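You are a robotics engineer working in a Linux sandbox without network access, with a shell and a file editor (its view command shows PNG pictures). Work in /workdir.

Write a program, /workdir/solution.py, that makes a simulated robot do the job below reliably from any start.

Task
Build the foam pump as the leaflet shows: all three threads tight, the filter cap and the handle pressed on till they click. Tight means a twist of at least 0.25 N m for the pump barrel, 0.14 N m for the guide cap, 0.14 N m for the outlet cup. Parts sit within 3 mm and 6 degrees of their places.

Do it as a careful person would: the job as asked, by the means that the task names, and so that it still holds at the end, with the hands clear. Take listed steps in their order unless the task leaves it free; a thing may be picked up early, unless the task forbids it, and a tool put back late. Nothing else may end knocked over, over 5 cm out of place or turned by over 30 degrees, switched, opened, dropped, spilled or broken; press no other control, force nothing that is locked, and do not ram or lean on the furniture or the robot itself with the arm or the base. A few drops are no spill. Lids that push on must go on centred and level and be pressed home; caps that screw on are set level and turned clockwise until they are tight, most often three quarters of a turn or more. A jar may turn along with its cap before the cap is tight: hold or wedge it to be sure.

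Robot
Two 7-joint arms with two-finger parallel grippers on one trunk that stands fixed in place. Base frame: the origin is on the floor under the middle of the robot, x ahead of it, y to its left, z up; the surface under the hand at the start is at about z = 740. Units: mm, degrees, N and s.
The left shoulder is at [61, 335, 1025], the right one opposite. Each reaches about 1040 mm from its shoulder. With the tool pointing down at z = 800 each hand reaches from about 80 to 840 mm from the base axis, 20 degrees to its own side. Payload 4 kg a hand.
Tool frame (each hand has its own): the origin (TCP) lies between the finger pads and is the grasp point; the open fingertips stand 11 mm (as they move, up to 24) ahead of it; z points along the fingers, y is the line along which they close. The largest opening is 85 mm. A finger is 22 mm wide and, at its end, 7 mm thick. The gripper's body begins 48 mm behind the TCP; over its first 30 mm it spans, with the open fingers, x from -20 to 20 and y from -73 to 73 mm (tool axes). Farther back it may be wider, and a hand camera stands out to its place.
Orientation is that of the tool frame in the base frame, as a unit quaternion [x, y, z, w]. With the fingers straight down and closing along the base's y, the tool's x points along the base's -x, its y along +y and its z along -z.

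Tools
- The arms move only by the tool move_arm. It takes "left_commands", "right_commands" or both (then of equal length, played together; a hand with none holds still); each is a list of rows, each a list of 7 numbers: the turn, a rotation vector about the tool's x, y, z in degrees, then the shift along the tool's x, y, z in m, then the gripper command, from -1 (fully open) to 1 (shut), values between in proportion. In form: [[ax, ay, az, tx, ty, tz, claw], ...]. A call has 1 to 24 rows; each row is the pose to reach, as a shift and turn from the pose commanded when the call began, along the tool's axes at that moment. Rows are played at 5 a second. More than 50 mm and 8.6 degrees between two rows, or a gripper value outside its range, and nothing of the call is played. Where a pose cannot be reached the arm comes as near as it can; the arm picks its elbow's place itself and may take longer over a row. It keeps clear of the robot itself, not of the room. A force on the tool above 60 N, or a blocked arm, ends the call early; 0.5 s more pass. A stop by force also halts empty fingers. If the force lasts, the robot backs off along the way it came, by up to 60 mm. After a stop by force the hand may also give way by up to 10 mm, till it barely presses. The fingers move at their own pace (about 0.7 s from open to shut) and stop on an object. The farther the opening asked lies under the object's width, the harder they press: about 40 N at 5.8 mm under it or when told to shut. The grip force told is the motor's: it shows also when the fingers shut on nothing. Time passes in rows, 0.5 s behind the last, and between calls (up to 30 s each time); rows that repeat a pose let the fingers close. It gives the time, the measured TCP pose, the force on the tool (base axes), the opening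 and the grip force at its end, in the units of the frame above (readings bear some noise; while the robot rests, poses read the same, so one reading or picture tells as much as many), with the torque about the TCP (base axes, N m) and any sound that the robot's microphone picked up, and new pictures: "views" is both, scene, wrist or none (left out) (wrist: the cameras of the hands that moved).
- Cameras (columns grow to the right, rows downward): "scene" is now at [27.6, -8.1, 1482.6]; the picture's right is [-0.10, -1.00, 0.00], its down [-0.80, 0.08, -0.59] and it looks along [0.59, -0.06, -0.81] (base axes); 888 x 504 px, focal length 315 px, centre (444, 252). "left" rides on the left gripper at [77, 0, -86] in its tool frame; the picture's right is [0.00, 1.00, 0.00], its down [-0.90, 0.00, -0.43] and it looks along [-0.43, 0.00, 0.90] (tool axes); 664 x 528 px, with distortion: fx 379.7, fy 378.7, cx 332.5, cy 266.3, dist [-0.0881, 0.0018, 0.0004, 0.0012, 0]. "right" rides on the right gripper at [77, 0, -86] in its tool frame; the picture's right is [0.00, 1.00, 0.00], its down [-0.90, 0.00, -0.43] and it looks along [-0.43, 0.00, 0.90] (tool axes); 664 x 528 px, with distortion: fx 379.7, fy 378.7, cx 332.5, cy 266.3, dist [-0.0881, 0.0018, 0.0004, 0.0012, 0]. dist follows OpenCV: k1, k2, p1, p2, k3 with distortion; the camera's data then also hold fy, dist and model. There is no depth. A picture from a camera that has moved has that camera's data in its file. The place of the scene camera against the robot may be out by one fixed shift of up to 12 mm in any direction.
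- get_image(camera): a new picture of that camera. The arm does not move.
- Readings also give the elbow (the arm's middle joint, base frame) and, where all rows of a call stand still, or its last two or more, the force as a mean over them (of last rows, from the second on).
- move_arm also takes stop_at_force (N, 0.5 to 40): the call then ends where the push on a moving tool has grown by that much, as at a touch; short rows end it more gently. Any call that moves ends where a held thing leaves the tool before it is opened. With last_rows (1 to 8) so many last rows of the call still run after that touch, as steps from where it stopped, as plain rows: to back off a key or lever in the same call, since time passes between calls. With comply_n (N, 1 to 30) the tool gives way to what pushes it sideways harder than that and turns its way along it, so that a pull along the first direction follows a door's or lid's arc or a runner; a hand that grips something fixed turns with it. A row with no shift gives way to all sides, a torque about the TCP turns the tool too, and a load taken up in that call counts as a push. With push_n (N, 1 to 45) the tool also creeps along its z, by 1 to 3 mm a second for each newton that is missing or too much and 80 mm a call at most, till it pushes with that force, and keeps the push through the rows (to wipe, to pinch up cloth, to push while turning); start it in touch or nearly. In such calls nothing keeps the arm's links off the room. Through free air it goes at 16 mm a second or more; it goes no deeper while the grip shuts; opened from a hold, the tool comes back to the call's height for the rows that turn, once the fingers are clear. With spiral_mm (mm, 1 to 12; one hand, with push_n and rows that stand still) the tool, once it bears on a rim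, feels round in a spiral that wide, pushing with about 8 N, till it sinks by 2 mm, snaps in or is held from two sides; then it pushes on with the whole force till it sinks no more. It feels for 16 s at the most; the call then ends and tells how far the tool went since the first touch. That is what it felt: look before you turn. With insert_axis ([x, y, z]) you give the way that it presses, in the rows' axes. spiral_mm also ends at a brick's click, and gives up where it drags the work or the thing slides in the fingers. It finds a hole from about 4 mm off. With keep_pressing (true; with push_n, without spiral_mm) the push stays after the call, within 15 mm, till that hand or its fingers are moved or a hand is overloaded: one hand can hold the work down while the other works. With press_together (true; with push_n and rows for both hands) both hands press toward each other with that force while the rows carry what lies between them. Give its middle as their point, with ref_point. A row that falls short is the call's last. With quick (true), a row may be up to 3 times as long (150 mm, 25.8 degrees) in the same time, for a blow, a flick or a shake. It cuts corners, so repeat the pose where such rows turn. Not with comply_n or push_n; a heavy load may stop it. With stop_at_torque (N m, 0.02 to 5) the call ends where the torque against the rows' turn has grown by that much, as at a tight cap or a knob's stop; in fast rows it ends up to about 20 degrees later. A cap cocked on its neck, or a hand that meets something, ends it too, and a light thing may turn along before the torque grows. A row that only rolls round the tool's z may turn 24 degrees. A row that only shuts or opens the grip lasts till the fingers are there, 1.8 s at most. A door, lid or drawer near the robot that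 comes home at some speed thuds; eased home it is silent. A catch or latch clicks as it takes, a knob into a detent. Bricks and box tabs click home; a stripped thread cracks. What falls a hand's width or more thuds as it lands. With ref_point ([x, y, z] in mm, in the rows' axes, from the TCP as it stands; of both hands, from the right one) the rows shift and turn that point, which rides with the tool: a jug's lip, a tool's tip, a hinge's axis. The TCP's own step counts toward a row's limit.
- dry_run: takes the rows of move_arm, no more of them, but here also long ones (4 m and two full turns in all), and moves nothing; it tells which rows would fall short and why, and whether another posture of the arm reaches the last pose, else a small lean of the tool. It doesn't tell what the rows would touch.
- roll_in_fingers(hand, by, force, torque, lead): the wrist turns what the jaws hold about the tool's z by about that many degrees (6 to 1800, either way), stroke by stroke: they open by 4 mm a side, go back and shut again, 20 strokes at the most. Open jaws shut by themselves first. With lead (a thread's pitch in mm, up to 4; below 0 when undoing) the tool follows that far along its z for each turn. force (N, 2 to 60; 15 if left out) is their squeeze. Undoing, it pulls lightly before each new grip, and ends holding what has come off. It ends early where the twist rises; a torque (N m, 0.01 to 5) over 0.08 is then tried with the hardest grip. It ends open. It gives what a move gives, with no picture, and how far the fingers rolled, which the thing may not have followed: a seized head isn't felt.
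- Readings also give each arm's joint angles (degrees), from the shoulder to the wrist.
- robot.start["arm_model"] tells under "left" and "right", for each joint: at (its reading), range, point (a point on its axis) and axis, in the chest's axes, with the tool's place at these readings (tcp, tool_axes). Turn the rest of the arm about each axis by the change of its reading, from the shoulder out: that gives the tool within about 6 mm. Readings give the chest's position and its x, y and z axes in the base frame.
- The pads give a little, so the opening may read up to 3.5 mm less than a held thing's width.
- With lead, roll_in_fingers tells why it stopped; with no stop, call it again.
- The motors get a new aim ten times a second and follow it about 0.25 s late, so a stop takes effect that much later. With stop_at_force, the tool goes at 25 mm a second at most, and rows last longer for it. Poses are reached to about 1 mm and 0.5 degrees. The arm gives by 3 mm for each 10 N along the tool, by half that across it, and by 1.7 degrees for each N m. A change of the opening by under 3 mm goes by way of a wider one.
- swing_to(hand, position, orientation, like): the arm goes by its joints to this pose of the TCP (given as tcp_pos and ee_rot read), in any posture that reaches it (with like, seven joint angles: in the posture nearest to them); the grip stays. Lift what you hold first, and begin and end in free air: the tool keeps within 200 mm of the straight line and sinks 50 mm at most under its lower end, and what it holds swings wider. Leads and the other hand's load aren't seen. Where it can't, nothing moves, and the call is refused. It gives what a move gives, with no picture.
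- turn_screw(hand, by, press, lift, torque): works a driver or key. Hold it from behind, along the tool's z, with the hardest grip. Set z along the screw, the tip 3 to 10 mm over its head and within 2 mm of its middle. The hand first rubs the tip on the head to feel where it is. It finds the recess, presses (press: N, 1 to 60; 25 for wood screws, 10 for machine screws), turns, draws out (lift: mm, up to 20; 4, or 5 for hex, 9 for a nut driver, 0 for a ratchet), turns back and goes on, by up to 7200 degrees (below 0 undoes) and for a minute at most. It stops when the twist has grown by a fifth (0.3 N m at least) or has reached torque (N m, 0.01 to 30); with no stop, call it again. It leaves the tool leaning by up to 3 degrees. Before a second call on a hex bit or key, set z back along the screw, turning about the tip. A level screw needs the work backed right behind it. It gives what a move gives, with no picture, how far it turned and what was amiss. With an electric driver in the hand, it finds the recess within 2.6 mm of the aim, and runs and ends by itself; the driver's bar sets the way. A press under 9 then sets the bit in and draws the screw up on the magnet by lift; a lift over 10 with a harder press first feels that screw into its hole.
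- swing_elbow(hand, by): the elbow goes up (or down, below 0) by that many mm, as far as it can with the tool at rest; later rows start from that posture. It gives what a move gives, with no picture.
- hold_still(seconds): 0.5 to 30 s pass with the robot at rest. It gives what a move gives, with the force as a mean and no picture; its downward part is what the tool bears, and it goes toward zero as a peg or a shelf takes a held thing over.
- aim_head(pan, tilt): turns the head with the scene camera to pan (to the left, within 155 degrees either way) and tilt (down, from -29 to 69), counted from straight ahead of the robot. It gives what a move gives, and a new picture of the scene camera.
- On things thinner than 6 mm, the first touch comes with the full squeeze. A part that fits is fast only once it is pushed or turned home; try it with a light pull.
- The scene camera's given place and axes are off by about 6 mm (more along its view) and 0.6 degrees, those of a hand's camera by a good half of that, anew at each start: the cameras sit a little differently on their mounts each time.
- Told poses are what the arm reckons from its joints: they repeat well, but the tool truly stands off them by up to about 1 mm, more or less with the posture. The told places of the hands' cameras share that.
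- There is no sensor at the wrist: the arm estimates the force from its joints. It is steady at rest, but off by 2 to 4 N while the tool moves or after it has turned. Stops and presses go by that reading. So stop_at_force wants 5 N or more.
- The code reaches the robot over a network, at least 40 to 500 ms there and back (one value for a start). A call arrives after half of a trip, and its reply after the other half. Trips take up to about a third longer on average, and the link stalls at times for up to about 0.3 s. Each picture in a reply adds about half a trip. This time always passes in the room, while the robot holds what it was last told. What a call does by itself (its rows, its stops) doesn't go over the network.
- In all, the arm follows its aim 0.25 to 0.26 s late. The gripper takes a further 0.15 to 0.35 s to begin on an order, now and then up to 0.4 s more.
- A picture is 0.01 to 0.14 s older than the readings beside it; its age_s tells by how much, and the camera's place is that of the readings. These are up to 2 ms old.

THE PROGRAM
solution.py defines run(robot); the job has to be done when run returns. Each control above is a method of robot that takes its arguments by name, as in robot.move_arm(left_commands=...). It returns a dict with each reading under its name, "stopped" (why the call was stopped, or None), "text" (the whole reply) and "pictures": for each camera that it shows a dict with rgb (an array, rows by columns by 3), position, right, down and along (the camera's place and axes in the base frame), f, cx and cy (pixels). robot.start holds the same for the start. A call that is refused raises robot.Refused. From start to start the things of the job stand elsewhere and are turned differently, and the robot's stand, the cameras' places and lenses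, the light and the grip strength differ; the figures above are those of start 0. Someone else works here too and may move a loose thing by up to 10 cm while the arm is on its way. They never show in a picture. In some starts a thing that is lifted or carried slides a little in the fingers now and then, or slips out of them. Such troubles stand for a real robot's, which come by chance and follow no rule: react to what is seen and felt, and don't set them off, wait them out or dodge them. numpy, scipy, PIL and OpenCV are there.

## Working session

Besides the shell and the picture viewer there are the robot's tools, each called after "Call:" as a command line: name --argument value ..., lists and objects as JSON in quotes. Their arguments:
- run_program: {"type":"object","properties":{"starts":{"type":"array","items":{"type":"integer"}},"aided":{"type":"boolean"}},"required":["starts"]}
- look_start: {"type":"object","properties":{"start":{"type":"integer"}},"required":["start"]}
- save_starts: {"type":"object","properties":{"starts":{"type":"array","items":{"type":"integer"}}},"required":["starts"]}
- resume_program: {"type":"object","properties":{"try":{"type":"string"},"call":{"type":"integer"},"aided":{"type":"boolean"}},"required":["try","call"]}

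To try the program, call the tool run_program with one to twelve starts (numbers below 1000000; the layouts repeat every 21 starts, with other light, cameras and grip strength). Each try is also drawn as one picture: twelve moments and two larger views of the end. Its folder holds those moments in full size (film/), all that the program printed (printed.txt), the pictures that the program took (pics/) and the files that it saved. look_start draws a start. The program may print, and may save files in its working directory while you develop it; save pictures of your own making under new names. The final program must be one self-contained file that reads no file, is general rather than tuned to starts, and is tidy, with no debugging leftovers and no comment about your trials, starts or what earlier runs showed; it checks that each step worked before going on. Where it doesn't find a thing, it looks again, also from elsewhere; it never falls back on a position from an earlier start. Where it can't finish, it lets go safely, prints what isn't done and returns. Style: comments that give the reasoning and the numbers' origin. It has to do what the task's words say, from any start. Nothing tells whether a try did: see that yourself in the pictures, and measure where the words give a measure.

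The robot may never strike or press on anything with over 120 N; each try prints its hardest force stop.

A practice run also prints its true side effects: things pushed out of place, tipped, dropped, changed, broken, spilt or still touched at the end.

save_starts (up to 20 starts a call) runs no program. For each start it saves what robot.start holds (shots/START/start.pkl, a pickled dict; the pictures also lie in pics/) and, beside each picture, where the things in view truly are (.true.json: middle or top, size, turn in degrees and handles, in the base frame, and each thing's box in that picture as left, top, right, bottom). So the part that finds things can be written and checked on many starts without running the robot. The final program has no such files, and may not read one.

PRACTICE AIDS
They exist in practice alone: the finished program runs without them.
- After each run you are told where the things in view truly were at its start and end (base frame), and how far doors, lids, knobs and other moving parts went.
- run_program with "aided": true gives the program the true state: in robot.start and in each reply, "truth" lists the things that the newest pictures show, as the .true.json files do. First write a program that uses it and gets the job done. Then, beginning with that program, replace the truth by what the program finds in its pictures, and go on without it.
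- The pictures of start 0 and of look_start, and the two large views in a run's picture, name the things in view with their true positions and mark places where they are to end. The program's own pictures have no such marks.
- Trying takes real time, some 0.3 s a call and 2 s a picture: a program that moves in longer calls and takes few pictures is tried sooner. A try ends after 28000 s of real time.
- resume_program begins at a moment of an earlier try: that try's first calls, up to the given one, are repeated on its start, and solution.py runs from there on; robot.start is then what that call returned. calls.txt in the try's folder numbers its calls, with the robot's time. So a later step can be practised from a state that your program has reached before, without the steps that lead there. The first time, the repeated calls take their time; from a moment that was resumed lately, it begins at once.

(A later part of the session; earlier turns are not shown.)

```bash
cd /workdir/dev; ls -la; cat p1_shapes.py
```

```text
total 160
drwxr-xr-x 2 agent agent  4096 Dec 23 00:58 .
drwxr-xr-x 7 agent agent  4096 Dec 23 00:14 ..
-rw-r--r-- 1 agent agent  1383 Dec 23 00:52 b1.py
-rw-r--r-- 1 agent agent  3680 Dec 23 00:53 b2.py
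-rw-r--r-- 1 agent agent  1363 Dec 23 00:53 b3.py
-rw-r--r-- 1 agent agent  1098 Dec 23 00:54 b4.py
-rw-r--r-- 1 agent agent  1180 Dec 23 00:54 b5.py
-rw-r--r-- 1 agent agent   722 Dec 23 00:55 b6.py
-rw-r--r-- 1 agent agent   745 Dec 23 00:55 b7.py
-rw-r--r-- 1 agent agent   392 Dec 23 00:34 cal6L.npy
-rw-r--r-- 1 agent agent   544 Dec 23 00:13 e1.py
-rw-r--r-- 1 agent agent  2087 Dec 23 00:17 e2.py
-rw-r--r-- 1 agent agent  2917 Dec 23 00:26 e3.py
-rw-r--r-- 1 agent agent  2494 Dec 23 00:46 e4.py
-rw-r--r-- 1 agent agent  1269 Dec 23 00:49 e5.py
-rw-r--r-- 1 agent agent   785 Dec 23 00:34 g1.py
-rw-r--r-- 1 agent agent  1979 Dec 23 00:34 g2.py
-rw-r--r-- 1 agent agent  1611 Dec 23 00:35 g3.py
-rw-r--r-- 1 agent agent  2271 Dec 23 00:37 g4.py
-rw-r--r-- 1 agent agent  1620 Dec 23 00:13 lib0.py
-rw-r--r-- 1 agent agent  3322 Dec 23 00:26 lib1.py
-rw-r--r-- 1 agent agent   609 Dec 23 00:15 mont.py
-rw-r--r-- 1 agent agent 10265 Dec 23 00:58 p1_shapes.py
-rw-r--r-- 1 agent agent  4530 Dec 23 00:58 p2_parts.py
-rw-r--r-- 1 agent agent  9903 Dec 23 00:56 p3_vision.py
-rw-r--r-- 1 agent agent  5711 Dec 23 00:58 p4_arm.py
-rw-r--r-- 1 agent agent  7771 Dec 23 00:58 p6_job.py
-rw-r--r-- 1 agent agent   728 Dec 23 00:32 shots.py
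-rw-r--r-- 1 agent agent  1216 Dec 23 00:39 t1.py
-rw-r--r-- 1 agent agent  1111 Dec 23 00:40 t2.py
-rw-r--r-- 1 agent agent  1766 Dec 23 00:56 t3.py
-rw-r--r-- 1 agent agent  1029 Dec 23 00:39 t_common.py
-rw-r--r-- 1 agent agent  3127 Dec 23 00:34 v0.py
"""Build the foam pump in the order of its leaflet.

Every part is a turned shape, so it is found by its colour and then placed to a fraction of a
millimetre by laying its outline on the edges of a hand camera's picture. Each part is looked at
just before it is gripped, again in the fingers together with its seat, and once more when it is
in place. Units are mm, degrees and N; poses are 4 x 4 matrices in the base frame.
"""
import functools
import itertools

import cv2
import numpy as np
from scipy.ndimage import maximum_filter, maximum_filter1d
from scipy.spatial import ConvexHull
from scipy.spatial.transform import Rotation


class Trouble(Exception):
    """A step did not work; it may be tried again after a new look."""


# ------------------------------------------------------------------------------------- poses

UP = np.array([0.0, 0.0, 1.0])
FINGERS_DOWN = np.diag([-1.0, 1.0, -1.0])


def pose(position=(0, 0, 0), rotation=np.eye(3)):
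    matrix = np.eye(4)
    matrix[:3, :3], matrix[:3, 3] = rotation, position
    return matrix


def turn(yaw, tilt=0.0, lean=0.0):
    return Rotation.from_euler("ZYX", [yaw, tilt, lean], degrees=True).as_matrix()


def attitude(yaw, tilt=0.0, lean=0.0):
    """Tool axes. At yaw 0 the camera is on the robot's side; a tilt above 0 lifts the camera."""
    return turn(yaw, tilt, lean) @ FINGERS_DOWN


def nudge(six):
    """The pose made of a shift and a rotation vector."""
    return pose(six[:3], cv2.Rodrigues(np.radians(np.asarray(six[3:], float)))[0])


def shifted(matrix, by):
    return pose(matrix[:3, 3] + by, matrix[:3, :3])


def inverse(matrix):
    return pose(-matrix[:3, :3].T @ matrix[:3, 3], matrix[:3, :3].T)


def carry(matrix, points):
    return points @ matrix[:3, :3].T + matrix[:3, 3]


def length(vectors):
    return np.linalg.norm(vectors, axis=-1)


def unit(vectors):
    return vectors / (length(vectors)[..., None] + 1e-9)


def slant(matrix):
    """The angle between a thing's axis and the vertical."""
    return np.degrees(np.arccos(np.clip(matrix[2, 2], -1, 1)))


def steps(reach, step):
    count = int(round(reach / step))
    return np.arange(-count, count + 1) * float(step)


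# ------------------------------------------------------------------------------------ shapes

class Turned:
    """A body of revolution about z, given by the corners (radius, height) of its section."""
    CELL = 0.2

    def __init__(self, *section):
        self.section = np.array(section, float)
        self.radius, self.height = self.section.max(axis=0)
        # The section as a bitmap, a little shrunk so that a surface does not hide itself.
        cells = np.zeros((int(self.height / self.CELL) + 9, int(self.radius / self.CELL) + 9), np.uint8)
        cv2.fillPoly(cells, [np.round(self.section / self.CELL).astype(np.int32) + (0, 4)], 1)
        self.cells = cv2.erode(cells, np.ones((3, 3), np.uint8)).astype(bool)
        self.sides = list(zip(self.section, np.roll(self.section, -1, axis=0)))

    @staticmethod
    def circle(radius, height, spacing):
        angle = np.linspace(0, 2 * np.pi, max(8, int(2 * np.pi * radius / spacing)), endpoint=False)
        cos, sin = np.cos(angle), np.sin(angle)
        return np.c_[radius * cos, radius * sin, height + 0 * cos], np.c_[-sin, cos, 0 * cos]

    def edges(self, eye, spacing):
        """Points and directions of the rims, and of the lines where the walls turn out of sight."""
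        found = [self.circle(r, z, spacing) for r, z in self.section if r > 0]
        for (r0, z0), (r1, z1) in self.sides:
            if abs(z1 - z0) < 2 * spacing or min(r0, r1) == 0:
                continue
            cosine = (r0 + (r1 - r0) / (z1 - z0) * (eye[2] - z0)) / (np.hypot(*eye[:2]) + 1e-6)
            for sign in (-1, 1) if abs(cosine) < 1 else ():
                angle = np.arctan2(eye[1], eye[0]) + sign * np.arccos(cosine)
                a, b = (np.array([r * np.cos(angle), r * np.sin(angle), z]) for r, z in ((r0, z0), (r1, z1)))
                found.append(line(a, b, spacing))
        return tuple(np.vstack(column) for column in zip(*found))

    def skin(self, spacing):
        """Points spread over the surface."""
        rings = [line(np.r_[a, 0], np.r_[b, 0], spacing)[0] for a, b in self.sides if max(a[0], b[0]) > 0]
        return np.vstack([self.circle(r, z, spacing)[0] for r, z, _ in np.vstack(rings)])

    def hides(self, points, eye):
        """Which points the body hides from the eye, by stepping along each line of sight."""
        sight = unit(eye - points)
        middle, reach = UP * self.height / 2, np.hypot(self.radius, self.height / 2)
        nearest = ((middle - points) * sight).sum(axis=1)
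        near = (length(points + nearest[:, None] * sight - middle) < reach) & (nearest > -reach)
        along = np.maximum(nearest[near] - reach, 0.7)[:, None] + np.arange(0, 2 * reach, 0.9)
        walk = points[near, None] + along[..., None] * sight[near, None]
        rows = np.clip(walk[..., 2] / self.CELL + 4.5, 0, len(self.cells) - 1).astype(int)
        columns = np.minimum(np.hypot(walk[..., 0], walk[..., 1]) / self.CELL + 0.5, self.cells.shape[1] - 1)
        hidden = np.zeros(len(points), bool)
        hidden[near] = self.cells[rows, columns.astype(int)].any(axis=1)
        return hidden

    def gap(self, points):
        """Distance of the points from the surface; far off, from the enclosing cylinder."""
        flat = np.c_[np.hypot(points[:, 0], points[:, 1]), points[:, 2]]
        gaps = length(np.maximum(np.maximum(flat - (self.radius, self.height), -flat), 0))
        near = gaps < 30
        a, side = self.section, np.roll(self.section, -1, axis=0) - self.section
        off = flat[near, None] - a
        share = np.clip((off * side).sum(axis=2) / (side * side).sum(axis=1), 0, 1)
        gaps[near] = length(off - share[..., None] * side).min(axis=1)
        return gaps

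    def rests(self):
        """The poses in which it can lie on a level surface at height 0, upright first: one for
        each side of the section's convex hull that is long enough to carry it."""
        both = np.vstack([self.section, self.section * (-1, 1)])
        hull = ConvexHull(both)
        sides = [(np.degrees(np.arctan2(abs(r), -z)), -offset) for (r, z, offset), (i, j)
                 in zip(hull.equations, hull.simplices) if r > -1e-6 and length(both[i] - both[j]) > 8]
        return [pose(UP * height, turn(0, angle)) for angle, height in sorted(sides)]


class Ball(Turned):
    def __init__(self, radius):
        angle = np.linspace(0, np.pi, 13)
        super().__init__(*zip(np.round(radius * np.sin(angle), 3), radius - radius * np.cos(angle)))

    def edges(self, eye, spacing):
        sight = unit(eye - UP * self.radius)
        across = unit(np.cross(sight, [0.6, 0.8, 0.0]))
        axes = np.array([across, np.cross(sight, across), sight])
        points, directions = self.circle(self.radius, 0, spacing / 2)
        return points @ axes + UP * self.radius, directions @ axes

    def rests(self):
        return [pose()]


class Block:
    """A box between two corners."""

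    def __init__(self, low, high):
        self.low, self.high = np.minimum(low, high).astype(float), np.maximum(low, high).astype(float)

    def edges(self, eye, spacing):
        """The border of the top face."""
        (x0, y0, _), (x1, y1, z) = self.low, self.high
        corners = np.array([[x0, y0, z], [x1, y0, z], [x1, y1, z], [x0, y1, z]])
        found = [line(a, b, 2 * spacing) for a, b in zip(corners, np.roll(corners, -1, axis=0))]
        return tuple(np.vstack(column) for column in zip(*found))

    def skin(self, spacing):
        ticks = [np.linspace(a, b, 2 + int((b - a) / spacing)) for a, b in zip(self.low, self.high)]
        grid = np.stack(np.meshgrid(*ticks), axis=-1).reshape(-1, 3)
        return grid[((grid == self.low) | (grid == self.high)).any(axis=1)]

    def hides(self, points, eye):
        sight = unit(eye - points) + 1e-9
        a, b = (self.low + 0.2 - points) / sight, (self.high - 0.2 - points) / sight
        enter = np.maximum(np.minimum(a, b).max(axis=1), 0.7)
        return enter < np.minimum(np.maximum(a, b).min(axis=1), length(eye - points))

    def gap(self, points):
        out = np.maximum(self.low - points, points - self.high)
        return length(np.maximum(out, 0)) + np.minimum(out.max(axis=1), 0)


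def line(a, b, spacing):
    count = max(1, int(length(b - a) / spacing))
    return a + (np.arange(count)[:, None] + 0.5) / count * (b - a), np.tile(unit(b - a), (count, 1))


# A "solid" is a list of (shape, pose) pairs.

def placed(solid, matrix):
    return [(shape, matrix @ local) for shape, local in solid]


def gap(solid, points):
    """The least distance between the points and the solid."""
    return min((shape.gap(carry(inverse(at), points)).min() for shape, at in solid), default=np.inf)


def finger_tip(opening):
    """How far the fingertips stand ahead of the TCP: 11 mm when open, and they swing forward on
    links of 57.5 mm to 24 mm when shut."""
    return np.sqrt(57.5 ** 2 - (opening / 2 - 5.5) ** 2) - 33


def hand_solid(opening, whole=False):
    """The fingers in the tool frame; if whole, also the body, the wrist and the camera.
    Sizes are those of the robot's description, filled in from side views of the hand."""
    y, tip = opening / 2, finger_tip(opening)
    blocks = [Block((-20, -40, -80), (20, 40, -48))]
    for s in (-1, 1):
        blocks += [Block((-11, s * y, tip - 38), (11, s * (y + 7.5), tip)),
                   Block((-7.5, s * (y + 7), tip - 38), (7.5, s * (y + 15), tip - 6)),
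                   Block((-19, s * y, -60), (19, s * (y + 30), tip - 38)),
                   Block((-19, s * 20, -80), (19, s * 73, -40))]
    if whole:
        blocks += [Block((-42, -42, -330), (42, 42, -70)), Block((-62, -22, -135), (0, 22, -85)),
                   Block((58, -20, -120), (100, 20, -74)), Block((0, -50, -195), (75, 50, -145))]
    return [(block, pose()) for block in blocks]


@functools.lru_cache(maxsize=None)
def hand_cloud(opening):
    """Points over the whole hand, the closer the nearer to the fingertips."""
    return np.vstack([block.skin(6 if block.high[2] > 0 else 16) for block, _ in hand_solid(opening, whole=True)])
```

```bash
cd /workdir/dev; cat p2_parts.py; cat p3_vision.py
```

```text
# ---------------------------------------------------------------------------------- the pump

class Kind:
    """A kind of part. Its section is measured from close pictures, its foot at height 0.

    width, grip: the diameter that the fingers hold, and the height of the hold's middle.
    depth: how far the fingertips should reach past that middle.
    """

    def __init__(self, name, colour, width, grip, depth, shape, either_way=False):
        self.name, self.colour, self.width, self.grip, self.depth = name, colour, width, grip, depth
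        self.shape, self.either_way = shape, either_way
        self.solid = [(shape, pose())]


MARBLE = Kind("marble", "blue", 16, 8, 6, Ball(8), either_way=True)
CAGE = Kind("valve cage", "white", 23.6, 13, 5.5, Turned(
    (9.3, 0), (11.2, 0), (11.8, 0.6), (11.8, 19.3), (2.7, 19.3), (2.7, 17), (9, 17)))
FILTER = Kind("air filter", "grey", 30, 19, 6, Turned(
    (0, 0), (14, 0), (15, 1), (15, 25), (14, 26), (0, 26)), either_way=True)
SEAL = Kind("barrel seal", "black", 57, 2.5, 6, Turned(
    (22.5, 0), (28.5, 0), (28.5, 5), (22.5, 5)), either_way=True)
FILTER_CAP = Kind("filter cap", "green", 45, 19, 11, Turned(
    (19.8, 0), (22.5, 0), (22.5, 28.5), (21, 30), (0, 30), (0, 27), (19.8, 27)))
CUP = Kind("outlet cup", "blue", 41.2, 19, 11, Turned(
    (17.5, 0), (20.6, 0), (20.6, 27), (18.3, 31), (18.3, 47), (14.8, 47), (14.8, 29), (11.5, 29), (11.5, 31),
    (4.2, 31), (4.2, 27), (17.5, 27)))
BARREL = Kind("pump barrel", "red", 50.6, 85, 15, Turned(
    (23, 0), (27.7, 0), (27.7, 15), (25.3, 18), (25.3, 104.5), (22.5, 105)))
PISTON = Kind("piston", "black", 12, 105, 16, Turned(
    (0, 0), (21.5, 0), (21.5, 12), (6, 12), (6, 124), (5.2, 125), (0, 125)))
GUIDE_CAP = Kind("guide cap", "yellow", 58.2, 9, 7, Turned(
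    (26, 0), (29, 0), (29, 16), (10.5, 16), (10.5, 21), (9.5, 22), (6.6, 22), (6.6, 13), (26, 13)))
BUFFER = Kind("rubber buffer", "orange", 27.5, 5.5, 4, Turned(
    (6.7, 0), (13.7, 0), (13.7, 9.5), (12.7, 10.5), (8, 10.5), (6.7, 9.2)), either_way=True)
HANDLE = Kind("pump handle", "white", 48, 18, 10, Turned(
    (6.5, 0), (12, 0), (12.5, 8), (24, 13), (24, 22.5), (21.5, 26.5), (0, 27), (0, 20), (6.5, 20)))

# The base: a plate with its three stations along x, seen from the robot AIR IN on the left.
PLATE_TOP = 16
INLET, MIDDLE, OUTLET = -78, 0, 78
PLATE = Block((-114.5, -54.7, 0), (114.5, 54.7, 14.4))  # to the middle of its rounded edge
STATIONS = {
    INLET: Turned((15.9, PLATE_TOP), (19.1, PLATE_TOP), (19.1, 32), (15.9, 32)),
    MIDDLE: Turned((0, PLATE_TOP), (30.2, PLATE_TOP), (30.2, 25.9), (21, 25.9), (20.6, 44), (12.8, 42.1),
                   (12.6, 37.3), (5.4, 37.3), (5.4, 32), (0, 32)),
    OUTLET: Turned((0, PLATE_TOP), (22.2, PLATE_TOP), (22.2, 32.1), (16.3, 32.1), (15.5, 45), (12.8, 43.1),
                   (12.8, 38.4), (5.4, 38.4), (5.4, 34), (0, 34))}
BASE = [(PLATE, pose())] + [(shape, pose((x, 0, 0))) for x, shape in STATIONS.items()]

# The board has two rails across it; its frame is that of the seal that lies on them.
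RAIL_TOP, BOARD_TOP = 18, 10
BOARD = [(Block((-39, -38, 0), (141, 38, BOARD_TOP)), pose())] + [
    (Block((x - 2.5, -33, 0), (x + 2.5, 33, RAIL_TOP)), pose()) for x in (-13, 13)]


class Part:
    """A step of the leaflet, and where its part is. Heights count from the table.

    level: the part's foot when it is home. mouth: the top of what it goes into or over.
    rim: what the fingertips must stay above. twist: for a thread, the least torque asked for.
    """

    def __init__(self, kind, station, level, mouth, rim, twist=None, clicks=False):
        self.kind, self.station, self.level, self.mouth, self.rim = kind, station, level, mouth, rim
        self.twist, self.clicks = twist, clicks
        self.at, self.fitted = None, False

    def seat(self, base):
        return base @ pose((self.station, 0, self.level))


def leaflet_steps():
    return [Part(MARBLE, MIDDLE, 35.2, 44, 44), Part(MARBLE, OUTLET, 36.3, 45, 45),
            Part(CAGE, MIDDLE, 37.3, 51.5, 44), Part(CAGE, OUTLET, 38.4, 52.5, 45),
            Part(FILTER, INLET, PLATE_TOP, 32, 32), Part(SEAL, MIDDLE, 26, 57, 26),
            Part(FILTER_CAP, INLET, PLATE_TOP, 42, PLATE_TOP, clicks=True), Part(CUP, OUTLET, 32, 58, 32, twist=0.14),
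            Part(BARREL, MIDDLE, 31, 57, 31, twist=0.25), Part(PISTON, MIDDLE, 56.6, 136, 136),
            Part(GUIDE_CAP, MIDDLE, 123, 182, 0, twist=0.14), Part(BUFFER, MIDDLE, 145, 182, 139),
            Part(HANDLE, MIDDLE, 162, 182, 0, clicks=True)]


# ---------------------------------------------------------------------------------- pictures

def told_pose(picture):
    u, _, vt = np.linalg.svd(np.array([picture["right"], picture["down"], picture["along"]]).T)
    return pose(picture["position"], u @ vt)


class View:
    """One picture with its camera's pose. own: what rides with the camera and hides things."""

    def __init__(self, picture, camera, own=()):
        self.pose, self.own = camera, list(own)
        self.focal = np.array([picture["f"], picture.get("fy", picture["f"])])
        self.centre = np.array([picture["cx"], picture["cy"]])
        self.dist = np.array(picture.get("dist", np.zeros(5)), float)
        self.size = np.array(picture["rgb"].shape[1::-1])
        self.rgb = cv2.GaussianBlur(picture["rgb"].astype(np.float32), (0, 0), 0.7)
        self.slopes = {}

    @property
    def eye(self):
        return self.pose[:3, 3]

    def project(self, points):
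        local = (points - self.eye) @ self.pose[:3, :3]
        depth = np.maximum(local[..., 2], 1.0)
        # Beyond 1.3 the lens polynomial would fold points back into the picture.
        x, y = np.clip(local[..., 0] / depth, -1.6, 1.6), np.clip(local[..., 1] / depth, -1.3, 1.3)
        k1, k2, p1, p2, k3 = self.dist
        rr = x * x + y * y
        scale = 1 + rr * (k1 + rr * (k2 + rr * k3))
        bent = [x * scale + 2 * p1 * x * y + p2 * (rr + 2 * x * x), y * scale + p1 * (rr + 2 * y * y) + 2 * p2 * x * y]
        return np.stack(bent, axis=-1) * self.focal + self.centre

    def normals(self, points, directions):
        along = unit(self.project(points + 0.1 * directions) - self.project(points))
        return np.stack([along[..., 1], -along[..., 0]], axis=-1)

    def pixel_size(self, point):
        return length(point - self.eye) / self.focal[0]

    def sees(self, points, solid=()):
        pixels = self.project(points)
        seen = ((pixels > 3) & (pixels < self.size - 4)).all(axis=1)
        for shape, at in list(solid) + self.own:
            back = inverse(at)
            seen[seen] = ~shape.hides(carry(back, points[seen]), carry(back, self.eye))
        return seen

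    def outline(self, solid, others=(), spacing=2.5):
        """The visible edge points of a solid and their directions; spacing is in pixels."""
        points, directions = [], []
        for shape, at in solid:
            local, along = shape.edges(carry(inverse(at), self.eye), spacing * self.pixel_size(at[:3, 3]))
            points.append(carry(at, local))
            directions.append(along @ at[:3, :3].T)
        points, directions = np.vstack(points), np.vstack(directions)
        seen = self.sees(points, list(solid) + list(others))
        return points[seen], directions[seen]

    def edge(self, pixels, normals, blur=0):
        """Strength of an edge with these normals: the colour's slope across it less that along it,
        relative to the brightness there, so that an edge counts alike in sun and shade."""
        if blur not in self.slopes:
            rgb = cv2.GaussianBlur(self.rgb, (0, 0), blur) if blur else self.rgb
            level = cv2.GaussianBlur(rgb.mean(axis=2), (0, 0), 2 + blur)[..., None] + 25
            self.slopes[blur] = [cv2.Sobel(rgb, cv2.CV_32F, *order) * (1 + blur / 2) / (8 * level)
                                 for order in ((1, 0), (0, 1))]
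        gx, gy = (sample(slope, pixels) for slope in self.slopes[blur])
        nx, ny = normals[..., :1], normals[..., 1:]
        return np.maximum(length(gx * nx + gy * ny) - length(gx * ny - gy * nx), 0)

    def match(self, points, directions, width):
        """For each point the clearest edge within some widths (pixels) along its normal."""
        pixels, normals = self.project(points), self.normals(points, directions)
        offsets = steps(3 * width, 0.5)
        edge = self.edge(pixels[:, None] + offsets[:, None] * normals[:, None], normals[:, None])
        before, here, after = edge[:, :-2], edge[:, 1:-1], edge[:, 2:]
        peak = here * (here > before) * (here >= after)
        best = (peak / (peak + 0.03) * np.exp(-0.5 * (offsets[1:-1] / width) ** 2)).argmax(axis=1)
        at = np.arange(len(points)), best
        bend = np.minimum(before[at] - 2 * here[at] + after[at], -1e-9)
        offset = offsets[best + 1] + np.clip(0.25 * (before[at] - after[at]) / bend, -0.5, 0.5)
        # Grain gives slopes of about 0.005; twice that is taken for an edge.
        weight = np.where(peak[at] > 0.01, peak[at] / (peak[at] + 0.02), 0)
        return pixels + offset[:, None] * normals, normals, weight


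def sample(image, pixels):
    flat = pixels.reshape(-1, 2).astype(np.float32)
    padded = np.vstack([flat, np.zeros((1024 - len(flat) % 1024, 2), np.float32)]).reshape(-1, 1024, 2)
    values = cv2.remap(image, padded, None, cv2.INTER_LINEAR)
    return values.reshape(-1, *image.shape[2:])[:len(flat)].reshape(pixels.shape[:-1] + image.shape[2:])


def solve(misfit, start, spread, weight, width):
    """Robust least squares: misfit(x) is in pixels, and x is drawn to 0 with the given spread."""
    x, free = np.array(start, float), np.flatnonzero(spread)
    prior = 1 / np.asarray(spread, float)[free] ** 2
    error = misfit(x)
    slope = np.array([(misfit(x + 0.01 * np.eye(len(x))[i]) - error) / 0.01 for i in free]).T
    for _ in range(4):
        trust = weight / (1 + (error / (0.6 * width)) ** 2)
        step = -np.linalg.solve(slope.T @ (trust[:, None] * slope) + np.diag(prior),
                                slope.T @ (trust * error) + prior * x[free])
        x[free] += step
        error = error + slope @ step
    return x, error


def refine(views, solid, frame, spread, others=(), widths=(2.0, 1.4, 1.0)):
    """Lay a solid (given in frame) on the pictures' edges by moving the frame along and about its
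    own axes, as far as spread allows. Returns the frame and the share of the outline that fits."""
    x = np.zeros(6)
    for width in widths:
        now, seen = frame @ nudge(x), []
        for view in views:
            points, directions = view.outline(placed(solid, now), others)
            if len(points) >= 12:
                seen.append((view, carry(inverse(now), points), *view.match(points, directions, width)))
        if not seen:
            return frame, 0.0

        def misfit(trial):
            return np.concatenate([((view.project(carry(frame @ nudge(trial), points)) - pixels) * normals).sum(axis=1)
                                   for view, points, pixels, normals, _ in seen])

        weight = np.concatenate([entry[-1] for entry in seen])
        x, error = solve(misfit, x, spread, weight, width)
    return frame @ nudge(x), float(np.mean((weight > 0) & (np.abs(error) < 0.9)))


def search(views, solid, frame, shifts, others=(), blur=0):
    """How well the outline meets edges (0 to 1) for each shift of the frame, in base axes."""
    total, count = np.zeros(len(shifts)), 0
    for view in views:
        points, directions = view.outline(placed(solid, frame), others, spacing=4 + blur)
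        if len(points) >= 8:
            edge = view.edge(view.project(points + shifts[:, None]), view.normals(points, directions), blur)
            total += (edge / (edge + 0.04)).sum(axis=1)
            count += len(points)
    return total / max(count, 20)


def grid(reach, step, first=(1, 0, 0), second=(0, 1, 0)):
    a, b = np.meshgrid(steps(reach, step), steps(reach, step))
    near = np.hypot(a, b) <= reach + step / 2
    return a[near][:, None] * np.array(first, float) + b[near][:, None] * np.array(second, float)


def best_frame(views, solid, frames, shifts, others=(), blur=0):
    """The best of the frames at its best shift, and its score."""
    scores = np.array([search(views, solid, frame, shifts, others, blur) for frame in frames])
    i, j = np.unravel_index(scores.argmax(), scores.shape)
    return shifted(frames[i], shifts[j]), scores[i, j]


# The sharp edges of an open finger in the tool frame, as they show in the hand's camera: two of
# the pad's inner face and four of its light flank.
FINGER_EDGES = np.array([
    [(-11, 42.8, -20), (-11, 42.8, 6)], [(-7, 42.6, 10.8), (7, 42.6, 10.8)],
    [(10.5, 44, 8.65), (10.5, 48.5, 8.65)], [(10.5, 45, -25.8), (10.5, 49, -25.8)],
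    [(10.5, 49.7, -22), (10.5, 49.7, 7)], [(10.5, 44.45, -22), (10.5, 44.45, 7)]])


def calibrate(pictures, told):
    """A hand camera sits some millimetres off its told place on the hand. Find the place that lays
    the open fingers on their edges, and the share of those edges that it fits."""
    lines = [line(*(edge * (1, side, 1)), 0.7) for edge in FINGER_EDGES for side in (-1, 1)]
    points, directions = (np.vstack(column) for column in zip(*lines))
    views = [View(picture, told) for picture in pictures]
    lens = views[0]
    # In the camera's axes: across, down, and along the view, where it is off the most.
    shifts = np.array(list(itertools.product(steps(11, 0.7), steps(11, 0.7), steps(18, 1.5))))
    pixels = lens.project(points[::4] - (shifts @ told[:3, :3].T)[:, None])
    edges = [view.edge(pixels, lens.normals(points[::4], directions[::4]), blur=1.5) for view in views]
    x = np.r_[shifts[sum((edge / (edge + 0.06)).mean(axis=1) for edge in edges).argmax()], 0, 0, 0]
    for width in (2.5, 1.5, 1.0):
        for view in views:
            view.pose = told @ nudge(x)
        pixels, normals, weight = map(np.concatenate, zip(*(view.match(points, directions, width) for view in views)))

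        def misfit(trial):
            lens.pose = told @ nudge(trial)
            return ((np.tile(lens.project(points), (len(views), 1)) - pixels) * normals).sum(axis=1)

        # Points on one straight edge share their error, so each counts for little.
        x, error = solve(misfit, x, [5, 5, 5, 0.25, 0.25, 0.25], 0.1 * weight, width)
    return told @ nudge(x), float(np.mean((weight > 0) & (np.abs(error) < 0.9)))
```

```bash
cd /workdir/dev; cat p4_arm.py; cat p6_job.py; cat t_common.py
```

```text
# -------------------------------------------------------------------------------------- arms

OPEN = 85.0
WRIST = 310  # from the TCP back to the wrist's centre, by the arm's model
REACH = 722  # upper arm and forearm add up to 735; the rest keeps the elbow bent


class Arm:
    """One arm: its readings, what it can reach, and its moves between poses of the base frame."""

    def __init__(self, robot, name):
        self.robot, self.name, self.side = robot, name, 1 if name == "left" else -1
        self.shoulder = robot.start["chest position"] + np.array([61.0, 335.0 * self.side, 0.0])
        self.read(robot.start)
        self.aim, self.opening, self.held, self.hold = self.at, OPEN, None, None
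        self.camera = inverse(self.at) @ told_pose(robot.start["pictures"][name])

    def read(self, reply):
        self.reply = reply
        self.at = pose(reply[self.name + "_tcp_pos"], Rotation.from_quat(reply[self.name + "_ee_rot"]).as_matrix())
        self.width = reply[self.name + "_grip_width"]
        return reply

    def bearing(self, point):
        x, y, _ = point - self.shoulder
        return np.degrees(np.arctan2(y, x))

    def angles(self, tool):
        """Yaw, tilt and lean, the yaw counted on the side to which this wrist is free to turn."""
        yaw, tilt, lean = Rotation.from_matrix(tool[:3, :3] @ FINGERS_DOWN).as_euler("ZYX", degrees=True)
        return np.array([self.side * ((self.side * yaw + 60) % 360 - 60), tilt, lean])

    def stretch(self, tool):
        return length(tool[:3, 3] - WRIST * tool[:3, 2] - self.shoulder)

    def reaches(self, tool):
        """The last joint is at its limit with the camera on the shoulder's side, so the yaw keeps
        15 degrees off that. A wrist within 330 mm of the shoulder would fold the arm up."""
        yaw = self.angles(tool)[0]
        turned = self.side * (yaw - self.bearing(tool[:3, 3] - WRIST * tool[:3, 2]))
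        return 330 < self.stretch(tool) <= REACH + 0.1 and 15 <= turned <= 300 and self.side * yaw < 285

    def within_reach(self, tool):
        """The pose, drawn level towards the shoulder as far as need be."""
        x, y, z = tool[:3, 3] - WRIST * tool[:3, 2] - self.shoulder
        excess = np.hypot(x, y) - np.sqrt(max(REACH ** 2 - z ** 2, 0))
        return shifted(tool, -max(excess, 0) * unit(np.array([x, y, 0.0])))

    def between(self, start, end):
        """Poses from start to end, a row apart: 44 mm and 7.5 degrees keep under the rows' limits."""
        first, last = self.angles(start), self.angles(end)
        count = 1 + int(max(length(end[:3, 3] - start[:3, 3]) / 44, length(last - first) / 7.5))
        return [pose(start[:3, 3] + t * (end[:3, 3] - start[:3, 3]), attitude(*(first + t * (last - first))))
                for t in np.arange(1, count + 1) / count]

    def play(self, poses, **options):
        """Run through the poses, 24 to a call. False if the arm was stopped or fell short."""
        claw = float(np.clip(1 - 2 * self.opening / OPEN, -1, 1))
        for first in range(0, len(poses), 24):
            moves = [inverse(self.aim) @ tool for tool in poses[first:first + 24]]
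            rows = [[*Rotation.from_matrix(move[:3, :3]).as_rotvec(degrees=True), *move[:3, 3] / 1000, claw]
                    for move in moves]
            self.read(self.robot.move_arm(**{self.name + "_commands": np.array(rows).tolist()}, **options))
            whole = not self.reply["stopped"] and not any("out of reach" in key for key in self.reply)
            self.aim = self.aim @ moves[-1] if whole and "push_n" not in options else self.at
            if not whole:
                return False
        return True

    def go(self, tool, **options):
        return self.play(self.between(self.aim, tool), **options)

    def glide(self, poses, **options):
        """Move through free air and come to rest. Rows count from the pose last commanded, which
        is not told; the reading scatters round it by 0.3 mm, so the reckoning moves halfway to it."""
        if not self.play(poses + poses[-1:], **options):
            raise Trouble(f"the {self.name} arm did not get there: {self.reply['stopped'] or 'out of reach'}")
        off = inverse(self.aim) @ self.at
        share = 0.5 if length(off[:3, 3]) < 1.3 else 0.9
        self.aim = self.aim @ nudge(share * np.r_[off[:3, 3], Rotation.from_matrix(off[:3, :3]).as_rotvec(degrees=True)])

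    def settle(self, tool):
        """Go to a pose as exactly as the joints allow: they do not follow steps under 0.5 mm."""
        for _ in range(3):
            self.glide(self.between(self.aim, tool))
            if length(self.at[:2, 3] - tool[:2, 3]) < 0.5:
                return

    def swing(self, tool):
        """Go by the joints to the usual posture, elbow up and out, whichever way the wrist is wound."""
        self.read(self.robot.swing_to(hand=self.name, position=tool[:3, 3].tolist(), like=[-15, 10, -35, 83, 6, 90, 150],
                                      orientation=Rotation.from_matrix(tool[:3, :3]).as_quat().tolist()))
        self.aim = self.at

    def grip(self, opening):
        self.opening = opening
        self.play([self.aim])

    def look(self):
        """A picture with the readings of the same moment."""
        self.glide([self.aim], views="wrist")
        return View(self.reply["pictures"][self.name], self.at @ self.camera, placed(hand_solid(self.width), self.at))

    def cloud(self):
        """Points over the hand and what it holds, in the tool frame."""
        if self.held is None:
            return hand_cloud(round(self.opening))
        return np.vstack([hand_cloud(round(self.held.kind.width)), carry(self.hold, self.held.kind.shape.skin(10))])


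# --------------------------------------------------------------------------------- the grips

def lowest_corner(tool, opening):
    """The height of the fingertips' lowest corner."""
    return min(carry(tool, np.array([[x, 0, finger_tip(opening)] for x in (-11, 11)]))[:, 2])


def holds(kind, tilt):
    """Poses of a part in the tool frame with the tool tilted against its axis, the firmest first.
    The hold's middle may move towards a corner of the pads, to keep that corner off the table."""
    axes = attitude(0, tilt)
    spots = sorted(itertools.product((0, -4, 4, -7, 7), np.arange(kind.depth, 1.4, -1.0)),
                   key=lambda spot: 0.4 * abs(spot[0]) - spot[1])
    return [inverse(pose(UP * kind.grip - axes @ (across, 0, finger_tip(kind.width) - depth), axes))
            for across, depth in spots]


def tool_for(target, hold, yaw):
    """The tool's pose that puts the held part at the target, turned about its axis to about this yaw."""
    tool = target @ inverse(hold)
    closing = (np.cos(np.radians(yaw + 90)), np.sin(np.radians(yaw + 90)), 0) @ target[:3, :3]
    now = tool[:3, 1] @ target[:3, :3]
    spin = np.degrees(np.arctan2(closing[1], closing[0]) - np.arctan2(now[1], now[0]))
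    return target @ pose(rotation=turn(spin)) @ inverse(hold)


class Plan:
    """A way to move a part: the arm, the tool's pose for the grip, where the part goes and at what yaw."""

    def __init__(self, arm, grasp, target, yaw, final):
        self.arm, self.grasp, self.target, self.yaw, self.final = arm, grasp, target, yaw, final


class Job(Bench):
    ROOM = 18  # the fingers come down this much wider than the part

    def clear(self, tool, opening, obstacles):
        """The hand's clearance at a pose and on the last of its way down to it."""
        cloud = carry(tool, hand_cloud(round(opening)))
        return gap(obstacles, np.vstack([cloud, cloud + 25 * UP]))

    def grasps(self, part):
        """(cost, arm, yaw, tool's tilt, part's slant in the same sense) of each way to come at a part."""
        axis, found = part.at[:3, 2], []
        if 6 < slant(part.at) < 174:
            yaw = np.degrees(np.arctan2(axis[1], axis[0]))
            ways = [(yaw, slant(part.at)), (yaw + 180, -slant(part.at))]
        else:
            ways = [(yaw, 180 * round(slant(part.at) / 180)) for yaw in range(0, 360, 15)]
        # Tilted the other way than -28 degrees, the camera would meet the table.
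        for arm, (yaw, lie), tilt in itertools.product(self.arms, ways, (0, -10, 10, -19, 19, -27, 30, 45, 60, 70)):
            tool = pose(carry(part.at, UP * part.kind.grip), attitude(yaw, tilt))
            tool = tool @ pose(UP * (part.kind.depth - finger_tip(part.kind.width)))
            if arm.reaches(tool) and arm.reaches(shifted(tool, 40 * UP)):
                cost = abs(tilt) + arm.stretch(tool) / 25 + abs(arm.side * arm.angles(tool)[0] - 30) / 25
                found.append((cost, arm, yaw, tilt, lie))
        return sorted(found, key=lambda grasp: grasp[0])

    def grasp_pose(self, part, yaw, tilt, lie, rest, obstacles):
        """The tool's pose and the hold for a grasp that is free, also with the part set down in rest."""
        kind = part.kind
        floor = self.floor(part.at[:3, 3]) + 1
        for hold in holds(kind, tilt - lie):
            tool = tool_for(part.at, hold, yaw)
            low = lowest_corner(rest @ inverse(hold), kind.width) if rest is not None else 1
            if lowest_corner(tool, kind.width) >= floor and low >= 0.9:
                cloud = carry(tool, hand_cloud(round(kind.width + self.ROOM)))
                if (self.clear(tool, kind.width + self.ROOM, obstacles) > 3.5 and cloud[:, 2].min() > self.table
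                        and gap(placed(kind.solid, part.at), cloud) > 3):
                    return tool, hold
                break
        return None, None

    def yaw_at(self, arm, part, hold, target, rise, near):
        """A yaw at which the arm reaches the target, and that much above it, with the hand clear."""
        obstacles, options = self.obstacles(part), []
        for yaw in arm.side * np.arange(-45, 285, 15):
            tool = tool_for(target, hold, yaw)
            if arm.reaches(tool) and arm.reaches(shifted(tool, rise * UP)):
                options.append((abs(yaw - near) / 15 + max(arm.stretch(tool) - 600, 0) / 15, yaw, tool))
        for _, yaw, tool in sorted(options, key=lambda option: option[0]):
            lift = max(self.table + part.rim + 4 - lowest_corner(tool, part.kind.width), 0) if rise > 20 else 0
            if self.clear(shifted(tool, lift * UP), part.kind.width + 10, obstacles) > 3.5:
                return yaw
        return None

    def plan_fit(self, part, arms):
        """Straight into the seat. Threads and catches want the tool upright; other parts go in
        upright themselves also from a tilted tool, which reaches farther."""
        limit = 0 if part.twist or part.clicks or part.kind is SEAL else 30 if part.kind is MARBLE else 19
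        obstacles, hopeless = self.obstacles(part), set()
        for _, arm, yaw, tilt, lie in self.grasps(part):
            if arm not in arms or abs(lie) > 0 or abs(tilt) > limit or (arm, tilt) in hopeless:
                continue
            tool, hold = self.grasp_pose(part, yaw, tilt, lie, None, obstacles)
            if tool is not None:
                seat = part.seat(self.base)
                there = self.yaw_at(arm, part, hold, seat, part.mouth - part.level + 21, arm.angles(tool)[0])
                if there is not None:
                    return Plan(arm, tool, seat, there, True)
                hopeless.add((arm, tilt))
        return None

    def free_spots(self, part):
        """Bare places on the table, those first that lie on the part's way and near both arms."""
        spots = np.array([(x, y, self.table) for x in range(340, 761, 30) for y in range(-420, 421, 30)], float)
        room = np.min([shape.gap(carry(inverse(at), spots + 8 * UP)) for shape, at in self.obstacles(part)], axis=0)
        way = length(spots - part.at[:3, 3]) + 1.5 * length(spots - self.base[:3, 3]) - 4 * np.minimum(room, 110)
        return [spots[i] for i in way.argsort() if room[i] > part.kind.shape.radius + 45]

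    def plan_stand(self, part, arms):
        """To a free spot, upright and where an arm can take it on to its seat. The tool can turn a
        part by about 100 degrees, so one that is upside down is first laid on its side."""
        kind, obstacles = part.kind, self.obstacles(part)
        side = min(kind.shape.rests(), key=lambda rest: abs(slant(rest) - 90))
        spots = [spot for spot in self.free_spots(part)
                 if self.plan_fit(part.moved_to(pose(spot)), self.arms)][:12]
        for rest in (pose(), side):
            options = []
            for cost, arm, yaw, tilt, lie in self.grasps(part):
                for sense in (1, -1):
                    after = (tilt - lie + sense * slant(rest) + 180) % 360 - 180
                    if arm in arms and -28 < after < 76 and (slant(rest) == 0 or abs(lie) > 110):
                        options.append((cost + abs(after) / 2, arm, yaw, tilt, lie, sense))
            for _, arm, yaw, tilt, lie, sense in sorted(options, key=lambda option: option[0]):
                lying = pose(rest[:3, 3], turn(0, sense * slant(rest)))
                tool, hold = self.grasp_pose(part, yaw, tilt, lie, lying, obstacles)
                for spot in spots if tool is not None else ():
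                    target = shifted(lying, spot)
                    there = self.yaw_at(arm, part, hold, target, 20, arm.angles(tool)[0])
                    if there is not None:
                        return Plan(arm, tool, target, there, False)
        return None
import pickle,glob,json,sys,time,os
for f in sorted(glob.glob('/workdir/dev/p[0-9]_*.py')): exec(compile(open(f).read(),f,'exec'))
np.set_printoptions(suppress=True,precision=2,linewidth=200)
def overlay(view,solid,others=(),size=300,label='',pad=12,scale=None):
    P,D=view.outline(solid,others,spacing=3)
    if len(P)==0: return np.zeros((size,size,3),np.uint8)
    uv=view.project(P);c=(uv.min(0)+uv.max(0))/2;h=(uv.max(0)-uv.min(0)).max()/2+pad;s=size/(2*h)
    M=np.array([[s,0,size/2-s*c[0]],[0,s,size/2-s*c[1]]])
    im=cv2.warpAffine((255*(view.rgb/255)**.75).astype(np.uint8),M,(size,size),flags=cv2.INTER_CUBIC)
    for p in (uv-c)*s+size/2: cv2.circle(im,(int(p[0]*8),int(p[1]*8)),5,(255,0,255),-1,cv2.LINE_AA,3)
    im=np.ascontiguousarray(im[::-1,::-1]);cv2.putText(im,label,(3,14),0,.45,(255,255,0));return im
def sheet(ims,cols,out='/tmp/m.png'):
    ims=list(ims)
    while len(ims)%cols: ims.append(ims[0]*0)
    cv2.imwrite(out,np.vstack([np.hstack(ims[i:i+cols]) for i in range(0,len(ims),cols)])[...,::-1])
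```

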